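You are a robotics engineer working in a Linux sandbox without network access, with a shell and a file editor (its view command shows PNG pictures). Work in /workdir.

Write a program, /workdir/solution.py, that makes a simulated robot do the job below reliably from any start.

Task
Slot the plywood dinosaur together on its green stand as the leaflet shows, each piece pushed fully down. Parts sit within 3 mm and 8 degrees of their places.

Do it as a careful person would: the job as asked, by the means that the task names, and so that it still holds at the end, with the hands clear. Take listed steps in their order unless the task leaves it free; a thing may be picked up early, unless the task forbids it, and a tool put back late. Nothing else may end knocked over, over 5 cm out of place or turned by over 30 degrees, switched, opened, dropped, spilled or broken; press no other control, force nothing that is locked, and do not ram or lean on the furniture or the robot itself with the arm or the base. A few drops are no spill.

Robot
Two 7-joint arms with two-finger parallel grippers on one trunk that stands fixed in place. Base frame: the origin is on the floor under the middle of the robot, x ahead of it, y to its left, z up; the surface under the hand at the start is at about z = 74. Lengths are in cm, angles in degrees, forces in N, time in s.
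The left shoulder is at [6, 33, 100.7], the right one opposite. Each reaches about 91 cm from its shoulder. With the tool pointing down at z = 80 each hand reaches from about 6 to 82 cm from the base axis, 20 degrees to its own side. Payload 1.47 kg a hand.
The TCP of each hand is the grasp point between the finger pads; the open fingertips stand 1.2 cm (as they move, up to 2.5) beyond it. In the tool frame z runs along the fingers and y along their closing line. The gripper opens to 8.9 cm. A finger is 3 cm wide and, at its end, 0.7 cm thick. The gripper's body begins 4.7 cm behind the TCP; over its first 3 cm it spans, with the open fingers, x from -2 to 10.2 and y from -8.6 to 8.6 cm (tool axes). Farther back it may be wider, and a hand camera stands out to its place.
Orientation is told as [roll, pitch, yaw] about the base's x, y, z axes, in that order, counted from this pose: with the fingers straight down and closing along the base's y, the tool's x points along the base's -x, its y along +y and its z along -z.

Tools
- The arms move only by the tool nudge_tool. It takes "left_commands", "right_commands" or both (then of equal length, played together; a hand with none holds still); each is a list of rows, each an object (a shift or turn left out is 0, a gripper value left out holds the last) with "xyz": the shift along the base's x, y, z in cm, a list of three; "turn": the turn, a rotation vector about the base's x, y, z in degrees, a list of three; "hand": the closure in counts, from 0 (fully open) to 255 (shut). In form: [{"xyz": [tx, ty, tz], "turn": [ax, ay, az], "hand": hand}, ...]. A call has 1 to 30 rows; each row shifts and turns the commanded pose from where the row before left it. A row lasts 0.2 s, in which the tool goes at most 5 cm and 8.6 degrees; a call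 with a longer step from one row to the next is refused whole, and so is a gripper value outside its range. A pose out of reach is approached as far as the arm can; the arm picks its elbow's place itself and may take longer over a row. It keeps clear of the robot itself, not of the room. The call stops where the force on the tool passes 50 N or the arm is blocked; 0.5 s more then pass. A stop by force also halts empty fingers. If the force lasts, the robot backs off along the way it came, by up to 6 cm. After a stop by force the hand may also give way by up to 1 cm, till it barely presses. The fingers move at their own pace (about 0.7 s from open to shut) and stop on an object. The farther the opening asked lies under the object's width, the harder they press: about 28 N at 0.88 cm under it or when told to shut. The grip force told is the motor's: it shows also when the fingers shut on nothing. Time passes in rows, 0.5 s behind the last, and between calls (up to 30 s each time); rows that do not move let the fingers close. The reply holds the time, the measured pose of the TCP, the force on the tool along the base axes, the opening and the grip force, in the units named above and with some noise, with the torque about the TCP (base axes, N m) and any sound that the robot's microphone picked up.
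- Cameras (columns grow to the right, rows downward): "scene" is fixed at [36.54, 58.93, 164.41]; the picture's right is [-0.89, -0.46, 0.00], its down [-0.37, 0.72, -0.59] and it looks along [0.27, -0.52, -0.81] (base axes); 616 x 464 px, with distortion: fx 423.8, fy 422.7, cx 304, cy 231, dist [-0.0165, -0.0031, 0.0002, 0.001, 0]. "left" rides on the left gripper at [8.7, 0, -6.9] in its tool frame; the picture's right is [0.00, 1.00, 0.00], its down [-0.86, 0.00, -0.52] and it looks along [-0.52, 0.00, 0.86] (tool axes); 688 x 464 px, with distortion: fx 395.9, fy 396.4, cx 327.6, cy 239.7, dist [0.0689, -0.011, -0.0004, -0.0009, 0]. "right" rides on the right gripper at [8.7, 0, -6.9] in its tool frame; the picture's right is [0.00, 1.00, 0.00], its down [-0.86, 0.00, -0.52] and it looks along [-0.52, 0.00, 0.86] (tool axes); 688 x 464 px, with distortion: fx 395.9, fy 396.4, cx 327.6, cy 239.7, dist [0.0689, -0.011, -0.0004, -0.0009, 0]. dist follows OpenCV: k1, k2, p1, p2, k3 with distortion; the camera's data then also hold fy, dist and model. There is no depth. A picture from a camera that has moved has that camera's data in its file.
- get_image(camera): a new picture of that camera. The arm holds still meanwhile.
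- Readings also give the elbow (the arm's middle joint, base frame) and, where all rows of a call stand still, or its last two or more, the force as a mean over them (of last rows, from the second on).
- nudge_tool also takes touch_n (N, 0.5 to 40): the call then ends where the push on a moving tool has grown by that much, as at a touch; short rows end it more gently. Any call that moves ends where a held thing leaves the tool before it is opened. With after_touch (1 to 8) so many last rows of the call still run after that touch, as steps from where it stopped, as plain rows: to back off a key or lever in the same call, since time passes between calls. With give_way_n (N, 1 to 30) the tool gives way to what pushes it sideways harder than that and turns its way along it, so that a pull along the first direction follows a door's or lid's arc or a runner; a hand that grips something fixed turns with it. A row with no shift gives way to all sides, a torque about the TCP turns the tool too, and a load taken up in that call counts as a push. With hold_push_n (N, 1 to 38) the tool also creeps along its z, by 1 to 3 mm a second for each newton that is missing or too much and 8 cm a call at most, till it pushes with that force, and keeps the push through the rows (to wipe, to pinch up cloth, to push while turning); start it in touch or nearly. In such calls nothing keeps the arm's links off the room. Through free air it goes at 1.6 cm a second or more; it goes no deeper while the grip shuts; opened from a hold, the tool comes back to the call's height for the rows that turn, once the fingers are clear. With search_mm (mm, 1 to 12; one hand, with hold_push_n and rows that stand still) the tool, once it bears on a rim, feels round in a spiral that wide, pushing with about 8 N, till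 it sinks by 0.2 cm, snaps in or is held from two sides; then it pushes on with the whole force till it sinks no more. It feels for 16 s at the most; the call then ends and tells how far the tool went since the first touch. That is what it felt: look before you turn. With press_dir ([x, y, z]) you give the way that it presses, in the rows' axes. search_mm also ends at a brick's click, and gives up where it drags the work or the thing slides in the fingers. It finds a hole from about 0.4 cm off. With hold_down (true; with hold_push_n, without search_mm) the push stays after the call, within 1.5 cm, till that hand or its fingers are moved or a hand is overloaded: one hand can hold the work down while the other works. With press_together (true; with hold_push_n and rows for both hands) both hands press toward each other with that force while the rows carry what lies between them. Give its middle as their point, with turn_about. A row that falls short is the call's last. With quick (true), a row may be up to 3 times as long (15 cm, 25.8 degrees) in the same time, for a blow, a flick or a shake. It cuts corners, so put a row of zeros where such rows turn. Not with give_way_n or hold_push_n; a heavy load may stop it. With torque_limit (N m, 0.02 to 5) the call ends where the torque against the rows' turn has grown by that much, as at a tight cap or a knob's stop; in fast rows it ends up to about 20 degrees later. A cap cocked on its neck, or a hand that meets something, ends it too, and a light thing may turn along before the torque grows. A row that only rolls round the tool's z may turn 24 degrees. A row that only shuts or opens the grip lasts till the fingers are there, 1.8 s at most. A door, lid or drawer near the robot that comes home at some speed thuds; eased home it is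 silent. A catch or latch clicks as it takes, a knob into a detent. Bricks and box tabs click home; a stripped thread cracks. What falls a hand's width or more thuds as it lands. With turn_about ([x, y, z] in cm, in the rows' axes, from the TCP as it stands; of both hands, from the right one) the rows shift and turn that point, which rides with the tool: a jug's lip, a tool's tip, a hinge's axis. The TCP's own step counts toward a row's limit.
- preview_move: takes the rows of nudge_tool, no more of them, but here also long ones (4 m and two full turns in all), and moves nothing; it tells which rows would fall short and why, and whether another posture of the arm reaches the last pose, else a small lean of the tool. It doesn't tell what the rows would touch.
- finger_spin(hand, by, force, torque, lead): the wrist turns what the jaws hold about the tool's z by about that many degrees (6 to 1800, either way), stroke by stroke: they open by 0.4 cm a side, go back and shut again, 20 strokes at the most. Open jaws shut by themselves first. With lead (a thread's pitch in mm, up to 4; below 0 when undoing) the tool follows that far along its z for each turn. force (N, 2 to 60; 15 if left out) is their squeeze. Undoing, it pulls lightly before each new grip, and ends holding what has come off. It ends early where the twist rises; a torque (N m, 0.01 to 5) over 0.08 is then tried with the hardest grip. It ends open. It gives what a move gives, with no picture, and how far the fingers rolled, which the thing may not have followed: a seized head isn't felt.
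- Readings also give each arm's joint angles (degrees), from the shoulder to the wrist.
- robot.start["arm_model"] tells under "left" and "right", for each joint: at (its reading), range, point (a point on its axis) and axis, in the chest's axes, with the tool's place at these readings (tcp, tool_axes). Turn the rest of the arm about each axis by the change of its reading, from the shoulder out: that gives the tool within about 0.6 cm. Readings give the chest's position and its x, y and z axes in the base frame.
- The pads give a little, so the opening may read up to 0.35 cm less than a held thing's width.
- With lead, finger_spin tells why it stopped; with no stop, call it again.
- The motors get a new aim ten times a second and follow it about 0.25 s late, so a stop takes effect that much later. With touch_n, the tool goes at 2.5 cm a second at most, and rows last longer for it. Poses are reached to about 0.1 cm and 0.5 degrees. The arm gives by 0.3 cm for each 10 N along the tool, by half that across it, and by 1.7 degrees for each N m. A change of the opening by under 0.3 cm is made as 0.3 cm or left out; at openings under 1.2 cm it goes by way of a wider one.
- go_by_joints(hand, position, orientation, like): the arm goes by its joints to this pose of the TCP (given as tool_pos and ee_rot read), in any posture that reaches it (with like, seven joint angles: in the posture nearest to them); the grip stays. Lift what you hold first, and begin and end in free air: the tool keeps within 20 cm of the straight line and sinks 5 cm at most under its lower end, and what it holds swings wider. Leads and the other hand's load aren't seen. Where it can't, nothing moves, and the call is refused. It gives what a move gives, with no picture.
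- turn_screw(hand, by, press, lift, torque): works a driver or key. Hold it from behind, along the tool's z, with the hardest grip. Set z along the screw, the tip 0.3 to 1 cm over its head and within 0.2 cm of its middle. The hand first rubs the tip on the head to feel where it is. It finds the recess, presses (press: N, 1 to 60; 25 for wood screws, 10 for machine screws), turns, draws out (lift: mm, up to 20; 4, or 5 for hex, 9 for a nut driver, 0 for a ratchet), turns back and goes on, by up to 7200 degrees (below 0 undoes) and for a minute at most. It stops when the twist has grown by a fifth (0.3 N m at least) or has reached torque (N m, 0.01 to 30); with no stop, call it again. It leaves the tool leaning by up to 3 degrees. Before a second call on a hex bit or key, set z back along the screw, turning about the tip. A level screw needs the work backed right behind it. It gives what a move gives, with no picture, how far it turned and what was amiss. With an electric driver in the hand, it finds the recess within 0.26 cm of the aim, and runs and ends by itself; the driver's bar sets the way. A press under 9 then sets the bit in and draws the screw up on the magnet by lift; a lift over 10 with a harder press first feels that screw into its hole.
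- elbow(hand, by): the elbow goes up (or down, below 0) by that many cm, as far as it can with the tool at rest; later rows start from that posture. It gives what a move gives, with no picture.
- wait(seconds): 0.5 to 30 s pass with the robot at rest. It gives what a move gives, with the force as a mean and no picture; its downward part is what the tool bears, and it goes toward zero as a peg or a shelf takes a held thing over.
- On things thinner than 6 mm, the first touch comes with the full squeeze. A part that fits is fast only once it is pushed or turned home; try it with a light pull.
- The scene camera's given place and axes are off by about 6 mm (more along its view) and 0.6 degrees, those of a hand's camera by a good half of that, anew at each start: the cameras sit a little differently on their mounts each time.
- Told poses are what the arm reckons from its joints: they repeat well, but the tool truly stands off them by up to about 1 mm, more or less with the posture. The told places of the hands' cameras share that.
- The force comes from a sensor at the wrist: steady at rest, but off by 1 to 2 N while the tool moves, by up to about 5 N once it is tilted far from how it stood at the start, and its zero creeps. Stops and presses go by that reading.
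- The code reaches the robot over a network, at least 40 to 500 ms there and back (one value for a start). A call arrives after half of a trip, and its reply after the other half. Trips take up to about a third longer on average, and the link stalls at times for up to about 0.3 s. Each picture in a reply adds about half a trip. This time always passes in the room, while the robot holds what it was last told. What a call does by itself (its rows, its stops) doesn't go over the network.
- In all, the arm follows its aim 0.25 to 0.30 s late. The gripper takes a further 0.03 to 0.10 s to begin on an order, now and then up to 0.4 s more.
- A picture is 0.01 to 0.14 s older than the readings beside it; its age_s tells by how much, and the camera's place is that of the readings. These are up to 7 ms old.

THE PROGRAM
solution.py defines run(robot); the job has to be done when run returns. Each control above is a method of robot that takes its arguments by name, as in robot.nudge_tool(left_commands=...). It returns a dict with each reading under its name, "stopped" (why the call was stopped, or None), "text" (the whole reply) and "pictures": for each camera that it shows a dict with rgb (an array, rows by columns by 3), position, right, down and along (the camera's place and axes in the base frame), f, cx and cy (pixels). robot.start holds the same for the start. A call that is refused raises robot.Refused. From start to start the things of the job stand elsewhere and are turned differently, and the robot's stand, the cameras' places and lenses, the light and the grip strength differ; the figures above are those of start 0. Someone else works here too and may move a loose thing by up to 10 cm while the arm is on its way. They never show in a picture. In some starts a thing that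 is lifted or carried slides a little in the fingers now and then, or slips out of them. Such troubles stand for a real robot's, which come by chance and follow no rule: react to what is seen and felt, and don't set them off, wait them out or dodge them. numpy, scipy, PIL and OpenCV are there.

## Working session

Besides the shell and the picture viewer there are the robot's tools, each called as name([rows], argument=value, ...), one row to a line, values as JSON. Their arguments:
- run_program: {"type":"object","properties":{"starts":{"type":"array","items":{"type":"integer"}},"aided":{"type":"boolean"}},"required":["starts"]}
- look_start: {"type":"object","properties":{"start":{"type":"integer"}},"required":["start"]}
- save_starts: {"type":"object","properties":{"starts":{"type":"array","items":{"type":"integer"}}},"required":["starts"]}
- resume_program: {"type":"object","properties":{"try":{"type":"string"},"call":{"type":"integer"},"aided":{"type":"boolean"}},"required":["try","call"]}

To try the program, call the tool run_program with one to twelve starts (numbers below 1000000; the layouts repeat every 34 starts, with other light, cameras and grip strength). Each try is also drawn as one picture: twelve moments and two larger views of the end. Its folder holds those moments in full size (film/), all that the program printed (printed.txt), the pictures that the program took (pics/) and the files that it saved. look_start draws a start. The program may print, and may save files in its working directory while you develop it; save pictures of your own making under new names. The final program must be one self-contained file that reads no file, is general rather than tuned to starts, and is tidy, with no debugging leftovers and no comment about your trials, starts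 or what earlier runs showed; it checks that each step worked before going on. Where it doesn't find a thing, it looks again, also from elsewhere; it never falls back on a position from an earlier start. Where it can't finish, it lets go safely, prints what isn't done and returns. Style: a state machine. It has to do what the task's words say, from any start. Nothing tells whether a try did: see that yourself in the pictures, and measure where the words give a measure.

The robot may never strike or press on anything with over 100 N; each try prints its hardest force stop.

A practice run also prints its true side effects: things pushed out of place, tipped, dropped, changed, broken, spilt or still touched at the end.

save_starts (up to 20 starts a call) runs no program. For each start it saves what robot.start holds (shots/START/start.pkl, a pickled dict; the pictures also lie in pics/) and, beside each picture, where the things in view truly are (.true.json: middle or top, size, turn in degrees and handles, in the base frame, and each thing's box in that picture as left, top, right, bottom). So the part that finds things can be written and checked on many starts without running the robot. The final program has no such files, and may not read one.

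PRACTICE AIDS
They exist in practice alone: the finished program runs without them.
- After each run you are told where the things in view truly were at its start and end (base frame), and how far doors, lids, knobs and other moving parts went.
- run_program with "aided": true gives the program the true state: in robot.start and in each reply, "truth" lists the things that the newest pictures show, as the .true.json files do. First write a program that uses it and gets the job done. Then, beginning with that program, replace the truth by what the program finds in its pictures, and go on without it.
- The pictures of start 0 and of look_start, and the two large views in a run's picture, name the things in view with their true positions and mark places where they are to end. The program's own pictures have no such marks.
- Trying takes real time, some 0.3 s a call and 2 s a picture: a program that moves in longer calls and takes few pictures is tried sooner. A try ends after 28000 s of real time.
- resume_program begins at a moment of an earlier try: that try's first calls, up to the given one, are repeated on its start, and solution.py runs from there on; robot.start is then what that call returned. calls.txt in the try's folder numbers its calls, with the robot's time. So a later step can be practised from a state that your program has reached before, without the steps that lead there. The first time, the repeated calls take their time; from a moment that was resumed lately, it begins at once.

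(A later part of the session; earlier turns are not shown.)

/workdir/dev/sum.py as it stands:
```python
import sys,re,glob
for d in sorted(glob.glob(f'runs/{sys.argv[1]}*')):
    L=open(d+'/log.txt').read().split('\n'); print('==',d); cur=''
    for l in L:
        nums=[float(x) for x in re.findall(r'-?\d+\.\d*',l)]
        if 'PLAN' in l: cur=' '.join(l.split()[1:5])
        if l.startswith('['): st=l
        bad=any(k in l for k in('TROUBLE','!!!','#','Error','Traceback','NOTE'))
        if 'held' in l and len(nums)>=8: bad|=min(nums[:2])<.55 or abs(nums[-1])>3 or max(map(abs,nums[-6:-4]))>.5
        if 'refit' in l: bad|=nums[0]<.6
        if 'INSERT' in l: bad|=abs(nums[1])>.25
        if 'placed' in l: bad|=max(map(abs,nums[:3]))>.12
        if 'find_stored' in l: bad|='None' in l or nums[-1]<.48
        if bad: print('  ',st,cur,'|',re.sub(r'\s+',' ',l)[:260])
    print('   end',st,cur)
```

run_program(starts=[7,22,2,3,5,6,8,9], aided=true)

```text
start 7: the program ran to its end; ended at 876 s after 498 calls; force stops 0; side effects: none; picture: runs/016_start7/film.png
truly, at the start (base frame, cm): dinosaur stand middle [70.1, 24.6, 75.3], turned -105.0 degrees; dinosaur backbone middle [50.2, 22.2, 78.8], turned -89.0 degrees; front legs piece middle [67.2, 52.8, 82.1], turned -89.0 degrees; hind legs piece middle [72.6, -7.7, 82.2], turned -78.0 degrees; dinosaur rib middle [67.3, 45.9, 79.6], turned -89.0 degrees; dinosaur rib middle [67.1, 56.3, 80.3], turned -89.0 degrees; dinosaur rib middle [74.1, -14.5, 80.7], turned -78.0 degrees; dinosaur rib middle [71.1, -0.9, 80.5], turned -78.0 degrees; dinosaur rib middle [67.2, 49.4, 80.0], turned -89.0 degrees; dinosaur rib middle [74.9, -18.0, 79.1], turned -78.0 degrees; dinosaur rib middle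 [66.9, 63.3, 78.6], turned -89.0 degrees; dinosaur rib middle [71.9, -4.3, 78.1], turned -78.0 degrees; neck frill middle [73.4, -11.1, 79.0], turned -78.0 degrees; horns piece middle [66.9, 59.8, 78.8], turned -89.0 degrees; grooved batten middle [50.2, 22.1, 75.1], turned -89.0 degrees
truly, at the end (base frame, cm): dinosaur stand middle [70.1, 24.6, 75.3], turned -105.0 degrees; dinosaur backbone middle [70.1, 24.8, 87.2], turned -105.0 degrees; front legs piece middle [71.8, 31.0, 82.1], turned -105.0 degrees; hind legs piece middle [68.2, 17.5, 82.2], turned -105.0 degrees; dinosaur rib middle [72.5, 33.7, 86.9], turned -105.0 degrees; dinosaur rib middle [71.1, 28.3, 87.7], turned -105.0 degrees; dinosaur rib middle [70.4, 25.6, 87.8], turned 75.0 degrees; dinosaur rib middle [69.6, 22.9, 87.8], turned -105.0 degrees; dinosaur rib middle [68.9, 20.2, 88.1], turned -105.0 degrees; dinosaur rib middle [67.5, 14.8, 87.1], turned 75.0 degrees; dinosaur rib middle [66.7, 12.1, 86.1], turned -105.0 degrees; dinosaur rib middle [66.0, 9.3, 85.2], turned -105.0 degrees; neck frill middle [73.3, 36.4, 88.6], turned -105.0 degrees; horns piece middle [74.0, 39.1, 88.0], turned -105.0 degrees; grooved batten middle [50.2, 22.1, 75.1], turned -89.0 degrees; slotted parts block middle [73.0, -9.4, 75.1], turned -78.0 degrees
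jam orange rib 1.3873868451578346
jam teal rib 1.366847172950088
jam blue rib 1.3173517701366535

start 22: the program ran to its end; ended at 988 s after 551 calls; force stops 0; side effects: none; picture: runs/016_start22/film.png
truly, at the start (base frame, cm): dinosaur stand middle [70.1, 15.6, 75.3], turned 132.0 degrees; dinosaur backbone middle [46.1, 7.6, 78.8], turned -92.0 degrees; front legs piece middle [63.1, 44.9, 82.1], turned -104.0 degrees; hind legs piece middle [71.9, -13.8, 82.2], turned -99.0 degrees; dinosaur rib middle [61.4, 38.1, 79.6], turned -104.0 degrees; dinosaur rib middle [64.0, 48.3, 80.3], turned -104.0 degrees; dinosaur rib middle [70.8, -20.7, 80.7], turned -99.0 degrees; dinosaur rib middle [73.0, -6.9, 80.5], turned -99.0 degrees; dinosaur rib middle [62.3, 41.5, 80.0], turned -104.0 degrees; dinosaur rib middle [70.3, -24.2, 79.1], turned -99.0 degrees; dinosaur rib middle [65.7, 55.1, 78.6], turned -104.0 degrees; dinosaur rib middle [72.4, -10.3, 78.1], turned -99.0 degrees; neck frill middle [71.3, -17.3, 79.0], turned -99.0 degrees; horns piece middle [64.8, 51.7, 78.8], turned -104.0 degrees; grooved batten middle [46.1, 7.5, 75.1], turned -92.0 degrees; slotted parts block middle [71.6, -15.5, 75.1], turned -99.0 degrees
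truly, at the end (base frame, cm): dinosaur stand middle [70.1, 15.6, 75.3], turned 132.0 degrees; dinosaur backbone middle [70.2, 15.4, 87.2], turned 132.0 degrees; front legs piece middle [74.6, 10.7, 82.1], turned -48.0 degrees; hind legs piece middle [65.1, 21.0, 82.2], turned -48.0 degrees; dinosaur rib middle [76.4, 8.6, 86.9], turned 132.0 degrees; dinosaur rib middle [72.7, 12.8, 87.7], turned -48.0 degrees; dinosaur rib middle [70.8, 14.8, 87.8], turned -48.0 degrees; dinosaur rib middle [68.9, 16.9, 87.8], turned -48.0 degrees; dinosaur rib middle [67.0, 19.0, 88.1], turned -48.0 degrees; dinosaur rib middle [63.2, 23.1, 87.1], turned 132.0 degrees; dinosaur rib middle [61.3, 25.2, 86.1], turned -47.0 degrees; dinosaur rib middle [59.4, 27.2, 85.2], turned -47.0 degrees; neck frill middle [78.4, 6.5, 88.6], turned -48.0 degrees; horns piece middle [80.3, 4.5, 88.0], turned 132.0 degrees; grooved batten middle [46.2, 7.5, 75.1], turned -92.0 degrees; slotted parts block middle [71.6, -15.7, 75.1], turned -99.0 degrees
jam teal rib 2.013309822427658

start 2: the program ran to its end; ended at 189 s after 99 calls; force stops 0; side effects: none; picture: runs/016_start2/film.png
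truly, at the start (base frame, cm): dinosaur stand middle [57.1, 14.5, 75.3], turned -75.0 degrees; dinosaur backbone middle [35.2, 11.8, 78.8], turned -90.0 degrees; front legs piece middle [59.1, 47.5, 82.1], turned -67.0 degrees; hind legs piece middle [60.8, -15.9, 82.2], turned -89.0 degrees; dinosaur rib middle [61.8, 41.1, 79.6], turned -67.0 degrees; dinosaur rib middle [57.7, 50.8, 80.3], turned -67.0 degrees; dinosaur rib middle [60.9, -22.9, 80.7], turned -89.0 degrees; dinosaur rib middle [60.6, -8.9, 80.5], turned -89.0 degrees; dinosaur rib middle [60.5, 44.3, 80.0], turned -67.0 degrees; dinosaur rib middle [61.0, -26.4, 79.1], turned -89.0 degrees; dinosaur rib middle [55.0, 57.2, 78.6], turned -67.0 degrees; dinosaur rib middle [60.7, -12.4, 78.1], turned -89.0 degrees; neck frill middle [60.9, -19.4, 79.0], turned -89.0 degrees; horns piece middle [56.3, 54.0, 78.8], turned -67.0 degrees; grooved batten middle [35.2, 11.6, 75.1], turned -90.0 degrees; slotted parts block middle [60.8, -17.6, 75.1], turned -89.0 degrees
truly, at the end (base frame, cm): dinosaur stand middle [57.1, 14.5, 75.3], turned -75.0 degrees; dinosaur backbone middle [35.2, 11.8, 78.8], turned -90.0 degrees; front legs piece middle [55.4, 20.9, 82.1], turned -75.0 degrees; hind legs piece middle [61.4, -15.9, 82.2], turned -89.0 degrees; dinosaur rib middle [61.8, 41.1, 79.6], turned -67.0 degrees; dinosaur rib middle [57.7, 50.8, 80.3], turned -67.0 degrees; dinosaur rib middle [60.9, -22.9, 80.7], turned -89.0 degrees; dinosaur rib middle [60.6, -8.9, 80.5], turned -89.0 degrees; dinosaur rib middle [60.5, 44.3, 80.0], turned -67.0 degrees; dinosaur rib middle [55.0, 57.2, 78.6], turned -67.0 degrees; dinosaur rib middle [60.7, -12.4, 78.1], turned -89.0 degrees; neck frill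 middle [60.9, -19.4, 79.0], turned -89.0 degrees; horns piece middle [56.3, 54.0, 78.8], turned -67.0 degrees; slotted parts block middle [60.8, -17.6, 75.1], turned -89.0 degrees; dinosaur leaflet middle [86.0, 5.8, 87.3], turned -87.0 degrees; slotted parts block middle [58.4, 49.2, 75.1], turned -67.0 degrees
the right hand was stopped on its way: stopped in row 1 (right hand): the held thing left the tool; the commanded pose is now the measured one

start 3: the program ran to its end; ended at 251 s after 131 calls; force stops 0; side effects: none; picture: runs/016_start3/film.png
truly, at the start (base frame, cm): dinosaur stand middle [72.8, 30.7, 75.3], turned -107.0 degrees; dinosaur backbone middle [52.0, 21.7, 78.8], turned -80.0 degrees; front legs piece middle [70.6, 60.4, 82.1], turned -82.0 degrees; hind legs piece middle [69.7, 1.2, 82.2], turned -94.0 degrees; dinosaur rib middle [71.6, 53.5, 79.6], turned -82.0 degrees; dinosaur rib middle [70.1, 63.9, 80.3], turned -82.0 degrees; dinosaur rib middle [69.2, -5.8, 80.7], turned -94.0 degrees; dinosaur rib middle [70.1, 8.2, 80.5], turned -94.0 degrees; dinosaur rib middle [71.1, 56.9, 80.0], turned -82.0 degrees; dinosaur rib middle [69.0, -9.3, 79.1], turned -94.0 degrees; dinosaur rib middle [69.1, 70.8, 78.6], turned -82.0 degrees; dinosaur rib middle [69.9, 4.7, 78.1], turned -94.0 degrees; neck frill middle [69.4, -2.3, 79.0], turned -94.0 degrees; horns piece middle [69.5, 67.3, 78.8], turned -82.0 degrees; grooved batten middle [52.0, 21.5, 75.1], turned -80.0 degrees
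truly, at the end (base frame, cm): dinosaur stand middle [72.8, 30.7, 75.3], turned -107.0 degrees; dinosaur backbone middle [45.5, 20.4, 75.1], turned -81.0 degrees; front legs piece middle [74.7, 37.0, 82.1], turned -107.0 degrees; hind legs piece middle [70.7, 23.6, 82.2], turned -107.0 degrees; dinosaur rib middle [71.6, 53.5, 79.6], turned -82.0 degrees; dinosaur rib middle [69.2, -5.8, 80.7], turned -94.0 degrees; dinosaur rib middle [70.1, 8.2, 80.5], turned -94.0 degrees; dinosaur rib middle [71.1, 56.9, 80.0], turned -82.0 degrees; dinosaur rib middle [69.0, -9.3, 79.1], turned -94.0 degrees; dinosaur rib middle [69.9, 4.7, 78.1], turned -94.0 degrees; neck frill middle [69.4, -2.3, 79.0], turned -94.0 degrees; grooved batten middle [52.0, 21.5, 75.1], turned -80.0 degrees; slotted parts block middle [69.5, -0.6, 75.1], turned -94.0 degrees; slotted parts block middle [70.4, 62.1, 75.1], turned -82.0 degrees
the left hand was stopped on its way: stopped in row 7 (left hand): the held thing left the tool; the commanded pose is now the measured one

start 5: the program ran to its end; ended at 716 s after 446 calls; force stops 0; side effects: none; picture: runs/016_start5/film.png
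truly, at the start (base frame, cm): dinosaur stand middle [68.1, 19.5, 75.3], turned -77.0 degrees; dinosaur backbone middle [51.5, 12.6, 78.8], turned -94.0 degrees; front legs piece middle [58.4, 52.7, 82.1], turned -78.0 degrees; hind legs piece middle [74.0, -12.5, 82.2], turned -100.0 degrees; dinosaur rib middle [59.9, 45.8, 79.6], turned -78.0 degrees; dinosaur rib middle [57.7, 56.1, 80.3], turned -78.0 degrees; dinosaur rib middle [72.8, -19.4, 80.7], turned -100.0 degrees; dinosaur rib middle [75.2, -5.6, 80.5], turned -100.0 degrees; dinosaur rib middle [59.1, 49.2, 80.0], turned -78.0 degrees; dinosaur rib middle [72.3, -22.9, 79.1], turned -100.0 degrees; dinosaur rib middle [56.2, 62.9, 78.6], turned -78.0 degrees; dinosaur rib middle [74.6, -9.1, 78.1], turned -100.0 degrees; neck frill middle [73.4, -16.0, 79.0], turned -100.0 degrees; horns piece middle [56.9, 59.5, 78.8], turned -78.0 degrees; grooved batten middle [51.5, 12.5, 75.1], turned -94.0 degrees; slotted parts block middle [73.7, -14.2, 75.1], turned -100.0 degrees
truly, at the end (base frame, cm): dinosaur stand middle [68.1, 19.5, 75.3], turned -77.0 degrees; dinosaur backbone middle [68.1, 19.7, 87.2], turned -77.0 degrees; front legs piece middle [66.6, 25.9, 82.1], turned -77.0 degrees; hind legs piece middle [69.7, 12.3, 82.2], turned -77.0 degrees; dinosaur rib middle [66.0, 28.7, 86.9], turned -77.0 degrees; dinosaur rib middle [67.2, 23.2, 87.7], turned -77.0 degrees; dinosaur rib middle [67.9, 20.5, 87.8], turned -77.0 degrees; dinosaur rib middle [68.5, 17.8, 87.8], turned -77.0 degrees; dinosaur rib middle [69.1, 15.0, 88.1], turned -77.0 degrees; dinosaur rib middle [70.4, 9.6, 87.1], turned -77.0 degrees; dinosaur rib middle [71.0, 6.8, 86.1], turned -77.0 degrees; dinosaur rib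 middle [71.6, 4.1, 85.2], turned -77.0 degrees; neck frill middle [65.4, 31.4, 88.6], turned -77.0 degrees; horns piece middle [64.7, 34.1, 88.0], turned -77.0 degrees; grooved batten middle [51.4, 12.5, 75.1], turned -94.0 degrees; slotted parts block middle [58.0, 54.4, 75.1], turned -78.0 degrees
jam teal rib 1.4439563568558782
jam green rib 1.4176570753684103

start 6: the program ran to its end; ended at 766 s after 455 calls; force stops 0; side effects: none; picture: runs/016_start6/film.png
truly, at the start (base frame, cm): dinosaur stand middle [57.4, 16.3, 75.3], turned -83.0 degrees; dinosaur backbone middle [40.9, 16.7, 78.8], turned -84.0 degrees; front legs piece middle [68.9, 45.1, 82.1], turned -95.0 degrees; hind legs piece middle [65.3, -17.2, 82.2], turned -95.0 degrees; dinosaur rib middle [68.2, 38.2, 79.6], turned -95.0 degrees; dinosaur rib middle [69.2, 48.6, 80.3], turned -95.0 degrees; dinosaur rib middle [64.7, -24.2, 80.7], turned -95.0 degrees; dinosaur rib middle [65.8, -10.2, 80.5], turned -95.0 degrees; dinosaur rib middle [68.6, 41.6, 80.0], turned -95.0 degrees; dinosaur rib middle [64.4, -27.7, 79.1], turned -95.0 degrees; dinosaur rib middle [69.9, 55.6, 78.6], turned -95.0 degrees; dinosaur rib middle [65.5, -13.7, 78.1], turned -95.0 degrees; neck frill middle [64.9, -20.7, 79.0], turned -95.0 degrees; horns piece middle [69.5, 52.1, 78.8], turned -95.0 degrees; grooved batten middle [40.9, 16.6, 75.1], turned -84.0 degrees; slotted parts block middle [65.1, -19.0, 75.1], turned -95.0 degrees
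truly, at the end (base frame, cm): dinosaur stand middle [57.4, 16.3, 75.3], turned -83.0 degrees; dinosaur backbone middle [57.4, 16.5, 87.2], turned -84.0 degrees; front legs piece middle [56.6, 22.9, 82.1], turned -83.0 degrees; hind legs piece middle [58.2, 9.0, 82.2], turned -83.0 degrees; dinosaur rib middle [56.3, 25.7, 86.9], turned -84.0 degrees; dinosaur rib middle [57.0, 20.1, 87.7], turned -84.0 degrees; dinosaur rib middle [57.3, 17.4, 87.8], turned -83.0 degrees; dinosaur rib middle [57.6, 14.6, 87.8], turned -84.0 degrees; dinosaur rib middle [57.9, 11.8, 88.1], turned -84.0 degrees; dinosaur rib middle [58.5, 6.2, 87.1], turned -84.0 degrees; dinosaur rib middle [58.8, 3.4, 86.1], turned -84.0 degrees; dinosaur rib middle [59.1, 0.7, 85.2], turned -84.0 degrees; neck frill middle [56.0, 28.5, 88.6], turned -83.0 degrees; horns piece middle [55.7, 31.2, 88.0], turned -84.0 degrees; grooved batten middle [40.9, 16.5, 75.1], turned -84.0 degrees; slotted parts block middle [65.1, -19.0, 75.1], turned -95.0 degrees
jam teal rib 1.3451540664579227
jam green rib 1.4040854135013205
jam frill 2.012223972705499

start 8: the program ran to its end; ended at 819 s after 453 calls; force stops 0; side effects: none; picture: runs/016_start8/film.png
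truly, at the start (base frame, cm): dinosaur stand middle [60.7, 24.4, 75.3], turned -85.0 degrees; dinosaur backbone middle [45.4, 14.0, 78.8], turned -96.0 degrees; front legs piece middle [50.2, 53.4, 82.1], turned -94.0 degrees; hind legs piece middle [62.9, -5.2, 82.2], turned -107.0 degrees; dinosaur rib middle [49.7, 46.4, 79.6], turned -94.0 degrees; dinosaur rib middle [50.4, 56.9, 80.3], turned -94.0 degrees; dinosaur rib middle [60.9, -11.9, 80.7], turned -107.0 degrees; dinosaur rib middle [64.9, 1.5, 80.5], turned -107.0 degrees; dinosaur rib middle [50.0, 49.9, 80.0], turned -94.0 degrees; dinosaur rib middle [59.9, -15.2, 79.1], turned -107.0 degrees; dinosaur rib middle [50.8, 63.9, 78.6], turned -94.0 degrees; dinosaur rib middle [63.9, -1.8, 78.1], turned -107.0 degrees; neck frill middle [61.9, -8.5, 79.0], turned -107.0 degrees; horns piece middle [50.5, 60.4, 78.8], turned -94.0 degrees; grooved batten middle [45.4, 13.9, 75.1], turned -96.0 degrees; slotted parts block middle [62.4, -6.8, 75.1], turned -107.0 degrees
truly, at the end (base frame, cm): dinosaur stand middle [60.7, 24.4, 75.3], turned -85.0 degrees; dinosaur backbone middle [60.7, 24.6, 87.2], turned -85.0 degrees; front legs piece middle [60.1, 31.0, 82.1], turned -85.0 degrees; hind legs piece middle [61.4, 17.1, 82.2], turned -85.0 degrees; dinosaur rib middle [59.9, 33.8, 86.9], turned -85.0 degrees; dinosaur rib middle [60.4, 28.2, 87.7], turned -85.0 degrees; dinosaur rib middle [60.6, 25.4, 87.8], turned -85.0 degrees; dinosaur rib middle [60.9, 22.7, 87.8], turned -85.0 degrees; dinosaur rib middle [61.1, 19.9, 88.1], turned -85.0 degrees; dinosaur rib middle [61.6, 14.3, 87.1], turned -85.0 degrees; dinosaur rib middle [61.9, 11.5, 86.1], turned -85.0 degrees; dinosaur rib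 middle [62.1, 8.7, 85.2], turned -85.0 degrees; neck frill middle [59.6, 36.6, 88.6], turned -85.0 degrees; horns piece middle [59.4, 39.4, 88.0], turned -85.0 degrees; grooved batten middle [45.4, 13.9, 75.1], turned -96.0 degrees; slotted parts block middle [62.4, -6.9, 75.1], turned -107.0 degrees
jam backbone 1.660600153105321
jam orange rib 1.3341830865823994
jam teal rib 1.4510016290891485
jam teal rib 1.4795975712197702
jam teal rib 1.390888091034114

start 9: the program ran to its end; ended at 877 s after 448 calls; force stops 0; side effects: none; picture: runs/016_start9/film.png
truly, at the start (base frame, cm): dinosaur stand middle [67.2, 19.9, 75.3], turned -84.0 degrees; dinosaur backbone middle [51.9, 29.2, 78.8], turned -90.0 degrees; front legs piece middle [69.0, 53.0, 82.1], turned -98.0 degrees; hind legs piece middle [72.7, -11.7, 82.2], turned -85.0 degrees; dinosaur rib middle [68.1, 46.1, 79.6], turned -98.0 degrees; dinosaur rib middle [69.5, 56.5, 80.3], turned -98.0 degrees; dinosaur rib middle [73.3, -18.7, 80.7], turned -85.0 degrees; dinosaur rib middle [72.2, -4.7, 80.5], turned -85.0 degrees; dinosaur rib middle [68.6, 49.5, 80.0], turned -98.0 degrees; dinosaur rib middle [73.6, -22.1, 79.1], turned -85.0 degrees; dinosaur rib middle [70.4, 63.4, 78.6], turned -98.0 degrees; dinosaur rib middle [72.4, -8.2, 78.1], turned -85.0 degrees; neck frill middle [73.0, -15.2, 79.0], turned -85.0 degrees; horns piece middle [69.9, 59.9, 78.8], turned -98.0 degrees; grooved batten middle [51.9, 29.0, 75.1], turned -90.0 degrees; slotted parts block middle [72.9, -13.4, 75.1], turned -85.0 degrees
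truly, at the end (base frame, cm): dinosaur stand middle [67.2, 19.9, 75.3], turned -84.0 degrees; dinosaur backbone middle [67.2, 20.1, 87.2], turned -84.0 degrees; front legs piece middle [66.5, 26.5, 82.1], turned -84.0 degrees; hind legs piece middle [67.9, 12.6, 82.2], turned -84.0 degrees; dinosaur rib middle [66.2, 29.3, 86.9], turned -84.0 degrees; dinosaur rib middle [66.8, 23.7, 87.7], turned -84.0 degrees; dinosaur rib middle [67.1, 20.9, 87.8], turned -84.0 degrees; dinosaur rib middle [67.4, 18.1, 87.8], turned -84.0 degrees; dinosaur rib middle [67.6, 15.4, 88.1], turned -84.0 degrees; dinosaur rib middle [68.2, 9.8, 87.1], turned -84.0 degrees; dinosaur rib middle [68.5, 7.0, 86.1], turned -84.0 degrees; dinosaur rib middle [68.8, 4.2, 85.2], turned -84.0 degrees; neck frill middle [65.9, 32.1, 88.6], turned -84.0 degrees; horns piece middle [65.6, 34.9, 88.0], turned -84.0 degrees; slotted parts block middle [72.9, -13.4, 75.1], turned -85.0 degrees; grooved batten middle [51.9, 29.0, 75.1], turned -90.0 degrees
jam teal rib 1.4280445336423782
```

```bash
cd /workdir; python3 dev/sum.py 016
```

```text
== runs/016_start2
   [86 170s] carry hind legs right stand |  # 89 nudge_tool stopped in row 1 (right hand): the held thing left the tool; the commanded pose is now the measured one
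   [86 170s] carry hind legs right stand |  TROUBLE the right hand was stopped on its way: stopped in row 1 (right hand): the held thing left the tool; the commanded pose is now the measured one [(([ 48. , 54.96, 110. , -179.8 , 0. , 0. ]), [-22.8, -0.6, -4.7, 95.8, -0.3, 84.7, -27.5]), (([ 60.63, -15.
   end [86 170s] carry hind legs right stand
== runs/016_start22
   [341 598s] align pink rib left stand |  held [(0.53), (0.68)] [-0.02 0. -0.01 0.04 0.09 0.47]
   [406 729s] insert blue rib right batten |  INSERT blue rib [-0.03 1.93 0.06 0. 0.03 0.04] [ 0.7 -0.5 -0.8] 1.32
   [480 860s] release horns left batten cost |  placed horns [-0.17 0. 0.01 0.08 0.05 0.01]
   end [545 974s] finish frill right stand cost
== runs/016_start3
   [118 231s] carry backbone left stand cost |  # 119 nudge_tool stopped in row 7 (left hand): the held thing left the tool; the commanded pose is now the measured one
   [118 231s] carry backbone left stand cost |  !!! TILTED 119 {'name': 'dinosaur backbone', 'centre': [45.5, 20.4, 75.1], 'size': [41.5, 0.6, 8.1], 'yaw': -81.0, 'tilt': 97, 'foot_top_z': [73.1, 77.1]}
   [118 231s] carry backbone left stand cost |  TROUBLE the left hand was stopped on its way: stopped in row 7 (left hand): the held thing left the tool; the commanded pose is now the measured one [(([ 52.13, 20.94, 95.36, -110.68, -131.71, -9.36]), [33.1, 6.0, -15.1, 111.7, -7.7, 67.5, 121.1]), (([ 47.91,
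   end [118 231s] carry backbone left stand cost
== runs/016_start5
   [216 342s] insert teal rib left stand |  INSERT teal rib [-0.03 4.65 -0.02 -0.23 0.45 -0.06] [-0.3 -0.1 -0.7] 1.48
   end [440 705s] finish frill left stand cost
== runs/016_start6
   [309 520s] insert pink rib right stand |  INSERT pink rib [ 0.09 -0.29 0.02 -0. 0.16 -0.01] [ 0.1 -0.5 1.9] -0.29
   [432 728s] insert frill left stand cost |  INSERT frill [-0.1 4.79 -0.02 -0.3 0.21 0.2 ] [0. 0.8 0.8] 1.82
   end [449 752s] finish frill left stand cost
== runs/016_start7
   [154 274s] insert orange rib left stand |  INSERT orange rib [ 0.09 4.84 -0.04 0.1 -0.08 0.24] [-0.3 -0.4 0.4] 1.17
   end [492 863s] finish frill left stand cost
== runs/016_start8
   [121 235s] insert backbone left stand cost |  INSERT backbone [-0.01 4.45 -0.01 0.01 0.33 0.15] [-0.2 -0.8 -0.4] 1.53
   [213 399s] insert teal rib left stand |  INSERT teal rib [-0.03 4.69 0.03 0.03 -0.06 0.16] [-0.1 -0.6 -0.2] 1.43
   [223 412s] insert teal rib left stand |  INSERT teal rib [-0.01 4.7 0.01 0.09 -0.01 0.09] [-0.4 -0.5 -0.4] 1.47
   [326 584s] insert pink rib left stand |  INSERT pink rib [-0.03 -0.37 -0.07 -0.3 0.02 -0.2 ] [-0.2 -1.5 2.1] -0.38
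   end [447 804s] finish frill left stand cost
== runs/016_start9
   [220 436s] insert teal rib left stand |  INSERT teal rib [-0.04 4.64 -0.03 -0.03 0.2 0.29] [-0.1 -0.6 0. ] 1.46
   end [442 860s] finish frill left stand cost
```

```bash
cd /workdir && wc -l src/*.py dev/*.py && cat src/00_head.py src/10_geometry.py src/20_parts.py
```

```text
    11 src/00_head.py
   172 src/10_geometry.py
   185 src/20_parts.py
   163 src/30_vision.py
   195 src/40_arm.py
   141 src/50_scene.py
   130 src/60_plan.py
   245 src/70_job.py
    36 dev/base.py
    21 dev/cal1.py
    77 dev/cal2.py
    50 dev/cal3.py
    36 dev/chk.py
    12 dev/chk2.py
    10 dev/colors.py
    17 dev/drop1.py
     6 dev/ed.py
    16 dev/ex1.py
    33 dev/ex2.py
    48 dev/ex3.py
    40 dev/ex4.py
    16 dev/ex5.py
    26 dev/ex6.py
    26 dev/ex7.py
    24 dev/fs.py
    82 dev/hook.py
    24 dev/ins1.py
     5 dev/l2.py
    19 dev/layouts.py
    19 dev/lib.py
    14 dev/mont.py
    16 dev/r2.py
    28 dev/reach.py
    31 dev/rect.py
    15 dev/sum.py
    10 dev/t2.py
    21 dev/t_find.py
    31 dev/t_plan.py
  2051 total
"""Slots the plywood dinosaur together on its green stand."""

import itertools
import math
from collections import Counter, namedtuple

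import cv2
import numpy as np
from scipy.spatial.transform import Rotation, Slerp


# ---------------------------------------------------------------- poses (4 x 4, cm and degrees)

def pose(xyz=(0, 0, 0), rot=None):
    T = np.eye(4)
    T[:3, 3] = xyz
    if rot is not None:
        T[:3, :3] = rot
    return T


def shift(x=0.0, y=0.0, z=0.0):
    return pose((x, y, z))


def turn(axis, degrees):
    c, s = math.cos(math.radians(degrees)), math.sin(math.radians(degrees))
    i, j = {"x": (1, 2), "y": (2, 0), "z": (0, 1)}[axis]
    T = np.eye(4)
    T[i, i], T[i, j], T[j, i], T[j, j] = c, -s, s, c
    return T


def inverse(T):
    return pose(-T[:3, :3].T @ T[:3, 3], T[:3, :3].T)


def apply(T, points):
    return np.asarray(points) @ T[:3, :3].T + T[:3, 3]


def rot_matrix(vector):
    return cv2.Rodrigues(np.asarray(vector, float))[0]


def rot_vector(matrix):
    return Rotation.from_matrix(matrix).as_rotvec()


def gap(A, B):
    """Distance and angle between two poses."""
    angle = np.linalg.norm(rot_vector(A[:3, :3].T @ B[:3, :3]))
    return np.linalg.norm(A[:3, 3] - B[:3, 3]), math.degrees(angle)


def bearing(vector):
    return math.degrees(math.atan2(vector[1], vector[0]))


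def wrap(degrees):
    return (degrees + 180) % 360 - 180


# ---------------------------------------------------------------- shapes

class Shape:
    """An outline in x and y (with holes, if more loops follow), drawn out from z0 to z1."""

    CELL = 0.04
    BORDER = 3.0

    def __init__(self, loops, z0, z1, colour, spacing=0.3):
        self.loops = [self._wound(np.array(loop, float), outer=i == 0) for i, loop in enumerate(loops)]
        self.colour = colour
        self.low = np.append(self.loops[0].min(0), z0)
        self.high = np.append(self.loops[0].max(0), z1)
        self.middle = (self.low + self.high) / 2
        self.radius = math.dist(self.low, self.middle)
        self._map_distances()
        self._sample_edges(spacing)

    @staticmethod
    def _wound(loop, outer):
        ahead = np.roll(loop, -1, 0)
        anticlockwise = np.sum(loop[:, 0] * ahead[:, 1] - loop[:, 1] * ahead[:, 0]) > 0
        return loop if anticlockwise == outer else loop[::-1]

    def _map_distances(self):
        self.corner = self.low[:2] - self.BORDER
        size = np.ceil((self.high[:2] + self.BORDER - self.corner) / self.CELL).astype(int)
        solid = np.zeros(size[::-1], np.uint8)
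        cv2.fillPoly(solid, [np.round((loop - self.corner) / self.CELL * 16).astype(np.int32)
                             for loop in self.loops], 1, shift=4)
        outside = cv2.distanceTransform(1 - solid, cv2.DIST_L2, 5)
        inside = cv2.distanceTransform(solid, cv2.DIST_L2, 5)
        self.distances = (outside - inside + solid) * self.CELL

    def _sample_edges(self, spacing):
        """Points on all edges, with the edge's direction and the normals of its two faces."""
        rows = []
        z0, z1 = self.low[2], self.high[2]
        for loop in self.loops:
            sides = np.roll(loop, -1, 0) - loop
            lengths = np.linalg.norm(sides, axis=1)
            along = sides / lengths[:, None]
            out = along[:, ::-1] * (1, -1)
            for i, corner in enumerate(loop):
                count = int(lengths[i] / spacing + 0.25)
                for k in range(count):
                    point = corner + sides[i] * (k + 0.5) / count
                    rows += [[*point, z, *along[i], 0, 0, 0, side, *out[i], 0] for z, side in ((z0, -1), (z1, 1))]
                if along[i] @ out[i - 1] < -1e-6:
                    count = max(2, int((z1 - z0) / spacing))
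                    rows += [[*corner, z0 + (z1 - z0) * (k + 1) / (count + 1), 0, 0, 1, *out[i - 1], 0, *out[i], 0]
                             for k in range(count)]
        self.points, self.tangents, self.normals_a, self.normals_b = np.split(np.array(rows), 4, axis=1)
        self.sharp = np.sum(self.normals_a * self.normals_b, 1) < 0.6

    def outline_distance(self, points):
        """Distance from the outline in x and y; below zero inside."""
        cell = np.rint((points[..., :2] - self.corner) / self.CELL).astype(int)
        rows, columns = self.distances.shape
        return self.distances[np.clip(cell[..., 1], 0, rows - 1), np.clip(cell[..., 0], 0, columns - 1)]

    def distance(self, points):
        """About the distance from the solid; it counts up to BORDER at least."""
        beyond = np.abs(points - self.middle) - (self.high - self.middle)
        return np.maximum(self.outline_distance(points), beyond.max(-1))

    def inner_points(self, spacing, margin):
        """A grid of points in the middle plane, at least margin inside the outline."""
        half = np.floor((self.high - self.middle)[:2] / spacing)
        x, y = np.meshgrid(*(np.arange(-n, n + 1) * spacing for n in half))
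        grid = np.stack([x.ravel(), y.ravel(), np.zeros(x.size)], 1) + self.middle
        return grid[self.outline_distance(grid) < -margin]

    def hides(self, points, eye, margin):
        """Which lines of sight from the points to the eye run through the solid, grown by margin."""
        ray = eye - points
        ray[np.abs(ray) < 1e-9] = 1e-9
        a, b = (self.low - margin - points) / ray, (self.high + margin - points) / ray
        enter = np.maximum(np.minimum(a, b).max(1), 0)
        leave = np.minimum(np.maximum(a, b).min(1), 1)
        hidden = enter < leave
        steps = enter[hidden, None] + (leave - enter)[hidden, None] * np.linspace(0, 1, 20)
        probes = points[hidden, None] + steps[..., None] * ray[hidden, None]
        hidden[hidden] = (self.outline_distance(probes) < margin).any(1)
        return hidden


class Link:
    """One pose in a chain of poses. A fit may change it by about sigma (three cm, three degrees)."""

    def __init__(self, T, sigma=(0,) * 6):
        self.reset(T, sigma)

    def reset(self, T, sigma):
        self.base = self.T = T
        self.sigma = np.array(sigma, float) * ((1,) * 3 + (math.radians(1),) * 3)
        self.change = np.zeros(6)

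    def step(self, step):
        self.change = self.change + step
        by = self.change * self.sigma
        self.T = self.base @ pose(by[:3], rot_matrix(by[3:]))


def chained(chain):
    T = np.eye(4)
    for link in chain:
        T = T @ link.T
    return T


class Body:
    """A shape at the end of a chain of links."""

    def __init__(self, shape, *chain):
        self.shape, self.chain = shape, chain

    @property
    def T(self):
        return chained(self.chain)


def arc(centre, radii, start, end, count):
    angles = np.radians(np.linspace(start, end, count))
    return list(np.stack([np.cos(angles), np.sin(angles)], 1) * radii + centre)


def mirrored(half):
    return [(x, y) for x, y in half] + [(-x, y) for x, y in half[::-1] if x > 1e-6]


# ---------------------------------------------------------------- the kit
# A piece's own frame has x across it, y up from its lowest edge and z through the ply.
# The stand's frame has x toward the tail and z up from the table.

PLY = 0.6
SLOT = 0.31
CHAMFER = 0.15
UPRIGHT = turn("x", 90)
CROSSWISE = turn("z", 90) @ UPRIGHT
FLIP = turn("y", 180)

# Hue (degrees), its tolerance, and the least and the most saturation.
COLOURS = {
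    "wood": (33, 7, 0.36, 0.68), "stand": (105, 17, 0.42, 0.8), "grey": (0, 360, -1, 0.2),
    "red": (0, 7, 0.6, 1), "orange": (20, 6, 0.75, 1), "yellow": (44, 6, 0.7, 1),
    "green": (120, 16, 0.42, 1), "teal": (172, 18, 0.4, 1), "blue": (220, 14, 0.35, 1),
    "purple": (277, 22, 0.35, 1), "pink": (341, 10, 0.45, 0.85), "brown": (20, 6, 0.45, 0.78),
    "white": (0, 360, -1, 0.3),
}

# The backbone's twelve slots from the head to the tail, and the height of each one's end.
STATIONS = ["horns", "frill", "red rib", "front legs", "orange rib", "yellow rib", "green rib", "teal rib",
            "hind legs", "blue rib", "purple rib", "pink rib"]
STATION_X = dict(zip(STATIONS, 2.8 * (np.arange(12) - 5.5)))
STATION_SEAT = dict(zip(STATIONS, (2.54, 3.16, 3.94, 4.46, 5.17, 5.69, 5.52, 5.36, 4.56, 3.76, 2.4, 1.3)))
BACKBONE_ON_STAND = shift(0.4, 0, 9.24)
GROOVES = 3.5 * (np.arange(6) - 2.5)
GROOVE_FLOOR = 0.8

LEAFLET = ["front legs", "hind legs", "backbone", "orange rib", "red rib", "teal rib", "green rib", "yellow rib",
           "pink rib", "purple rib", "blue rib", "horns", "frill"]

# Height, end of the slot, and the outer and inner ellipse (half width, half height, height of the middle).
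RIBS = {
    "red": (9.6, 4.98, (4.0, 5.24, 2.75), (2.6, 2.77, 0.73)),
    "orange": (10.96, 6.19, (5.0, 5.95, 3.4), (3.62, 3.79, 0.88)),
    "yellow": (11.81, 6.96, (5.7, 6.35, 3.84), (4.3, 4.44, 1.03)),
    "green": (11.35, 6.58, (5.4, 6.12, 3.63), (4.0, 4.04, 1.02)),
    "teal": (10.42, 5.71, (4.7, 5.68, 3.13), (3.33, 3.39, 0.8)),
    "blue": (8.71, 4.19, (3.5, 4.78, 2.31), (2.15, 2.23, 0.46)),
    "purple": (7.72, 3.4, (2.8, 4.25, 1.87), (1.43, 1.52, 0.39)),
    "pink": (6.64, 2.69, (2.2, 3.55, 1.48), (0.82, 1.08, 0.23)),
}


def upright(T):
    """The pose of a piece at T, without its lean."""
    return shift(*T[:3, 3]) @ turn("z", bearing(T[:, 0])) @ UPRIGHT


def slot_side(seat, mouth):
    """Half of a slot on a piece's middle line, from its end to its mouth."""
    return [(0, seat), (SLOT, seat), (SLOT, mouth + math.copysign(CHAMFER, seat - mouth)), (SLOT + CHAMFER, mouth)]


def rib_outline(height, seat, outer, inner):
    def flank(ellipse, top_x):
        a, b, middle = ellipse
        return arc((0, middle), (a, b), -math.degrees(math.asin(middle / b)),
                   math.degrees(math.acos(top_x / a)), int(3 + 2.5 * b))
    arch = flank(inner, SLOT + CHAMFER)
    knob = arc((0, height - 0.7), (0.7, 0.7), 17, 90, 4)
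    return mirrored(slot_side(seat, arch[-1][1]) + arch[-2::-1] + flank(outer, 1.08) + knob)


def legs_outline(height, foot, shoulder):
    leg = [(-1.9, 9.4), (-1.2, 6.9), (-1, 3.2), (-1, CHAMFER), (CHAMFER - 1, 0), (1 - CHAMFER, 0), (1, CHAMFER),
           (1, 3.2), (1.4, 7.07)]
    belly = [(0, 9.1), (foot / 2 - 0.95, 9.18)]
    return mirrored(belly + [(foot + x, y) for x, y in leg] + shoulder + slot_side(height - 1.8, height)[::-1])


def frill_outline():
    half = slot_side(2.0, 0) + arc((0, 3.43), (4.03, 4.25), -54, -22, 3)
    for angle, lobe in zip((0, 30, 60), arc((0, 3.43), (4.06, 4.25), 0, 60, 3)):
        half += arc(lobe, (0.83, 0.83), angle - 100, angle + 100, 8)
    return mirrored(half + arc((0, 7.68), (0.83, 0.83), -10, 90, 4))


def horns_outline():
    return mirrored(slot_side(1.8, 0) + [(1.7, 0), (2, 0.3), (2, 3.8), (2.3, 6), (1.92, 7.82), (1.7, 8.1), (1.46, 8.1),
                                         (1.31, 7.82), (1.13, 6.2), (0.55, 4.8), (0, 4.8)])


def backbone_outline():
    back = [(-21.47, 0.6), (-21.27, 1.3), (-20.1, 2.76), (-20.1, 4.57), (-18.74, 3.59), (-16.04, 4.66), (-12.72, 5.21),
            (-9.24, 6.37), (-4.24, 7.55), (-1.63, 8.06), (6.11, 7.53), (9.82, 5.88), (13.26, 3.89), (16.24, 2.43),
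            (20.05, 0.56)]
    belly = [(-21.47, 0.4), (-21, 0), (-17.05, 0), (-14.54, 0.49), (-11.74, 1.34), (-7.04, 2.41), (-1.56, 3.26),
             (5.26, 3), (9.54, 1.86), (13.04, 0.5), (15.8, 0), (20.05, 0)]

    def slotted(line, names, inward):
        points = [p for p in line if all(abs(p[0] - STATION_X[name]) > 0.55 for name in names)]
        for name in names:
            x, seat = STATION_X[name], STATION_SEAT[name]
            xs = x + np.array([-SLOT - CHAMFER, -SLOT, SLOT, SLOT + CHAMFER])
            mouth = list(zip(xs, np.interp(xs, *zip(*line)) + inward * CHAMFER * np.array([0, 1, 1, 0])))
            at = sum(p[0] < x for p in points)
            points[at:at] = mouth[:2] + [(x - SLOT, seat), (x + SLOT, seat)] + mouth[2:]
        return points

    legs = [name for name in STATIONS if name.endswith("legs")]
    return slotted(back, [name for name in STATIONS if name not in legs], -1) + slotted(belly, legs, 1)[::-1]


def stand_shape():
    corners = [(13.8, 5.3), (-13.8, 5.3), (-13.8, -5.3), (13.8, -5.3)]
    outline = [p for i, corner in enumerate(corners) for p in arc(corner, (2.2, 2.2), 90 * i, 90 * i + 90, 7)]
    return Shape([outline], 0, 2.6, "stand")


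def grooved_shape(width, length, grooves):
    top = [(x + side * 0.375, z) for x in grooves
           for side, z in ((-1, 2.2), (-1, GROOVE_FLOOR), (1, GROOVE_FLOOR), (1, 2.2))]
    outline = [(-width / 2, 0), (-width / 2, 2.2)] + top + [(width / 2, 2.2), (width / 2, 0)]
    return Shape([outline], -length / 2, length / 2, "wood", 0.5)


class Base(Body):
    """What pieces stand in: the stand, a slotted block or the grooved batten."""

    def __init__(self, name, shape, attitude, size, grooves=()):
        self.name, self.size, self.grooves = name, size, grooves
        self.link = Link(np.eye(4))
        self.found = False
        super().__init__(shape, self.link, Link(attitude))

    def put(self, x, y, z, yaw, doubt):
        self.link.reset(shift(x, y, z) @ turn("z", yaw), (doubt, doubt, 0.05, 0.05, 0.05, 4 * doubt))

    @property
    def place(self):
        return self.link.T[0, 3], self.link.T[1, 3], bearing(self.link.T[:, 0])


class Piece(Body):
    """A plywood piece. Goal is its pose on the stand; it meets its slot `stroke` above that."""

    def __init__(self, name, outline, colour, goal, stroke, bite):
        super().__init__(Shape([outline], -PLY / 2, PLY / 2, colour))
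        self.name, self.goal, self.stroke, self.bite = name, goal, stroke, bite
        self.turns, self.faces = [np.eye(4)], [np.eye(4)]
        (self.faces if name == "backbone" else self.turns).append(FLIP)
        self.holder = self.link = None

    def attach(self, holder, T, sigma):
        """From now on the piece goes with the holder, at about the pose T in the holder's frame."""
        self.holder, self.link = holder, Link(T, sigma)
        self.chain = (holder.link, self.link)


def make_bases():
    block = grooved_shape(21.5, 13, GROOVES)
    grooves = [shift(x, 0, GROOVE_FLOOR) @ CROSSWISE for x in GROOVES]
    return [Base("stand", stand_shape(), np.eye(4), (32, 15, 2.6)),
            Base("batten", grooved_shape(5, 42, [0]), CROSSWISE, (42, 5, 2.2), [shift(z=GROOVE_FLOOR) @ UPRIGHT]),
            Base("block", block, UPRIGHT, (21.5, 13, 2.2), grooves),
            Base("block", block, UPRIGHT, (21.5, 13, 2.2), grooves)]


def make_pieces():
    def crossing(name, outline, colour, seat, stroke, bite):
        goal = BACKBONE_ON_STAND @ shift(STATION_X[name], 0, STATION_SEAT[name] - seat) @ CROSSWISE
        return Piece(name, outline, colour, goal, stroke, bite)

    front = legs_outline(14.7, 3.3, [(3.93, 12.1), (3.48, 13), (3.1, 13.7), (2.56, 14.2), (2.02, 14.55), (1.3, 14.7)])
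    hind = legs_outline(14.8, 4.4, [(5.03, 12.3), (4.56, 13.1), (4.08, 13.8), (3.42, 14.3), (2.78, 14.65), (2.2, 14.8)])
    pieces = [crossing("front legs", front, "wood", 12.9, 1.8, 3.5),
              crossing("hind legs", hind, "wood", 13.0, 1.8, 3.5),
              Piece("backbone", backbone_outline(), "wood", BACKBONE_ON_STAND @ UPRIGHT, 4.0, 3.5),
              crossing("horns", horns_outline(), "white", 1.8, 4.2, 3.0),
              crossing("frill", frill_outline(), "brown", 2.0, 4.3, 3.0)]
    pieces += [crossing(f"{colour} rib", rib_outline(*rib), colour, rib[1], 4.2, 2.2) for colour, rib in RIBS.items()]
    return sorted(pieces, key=lambda piece: LEAFLET.index(piece.name))
```

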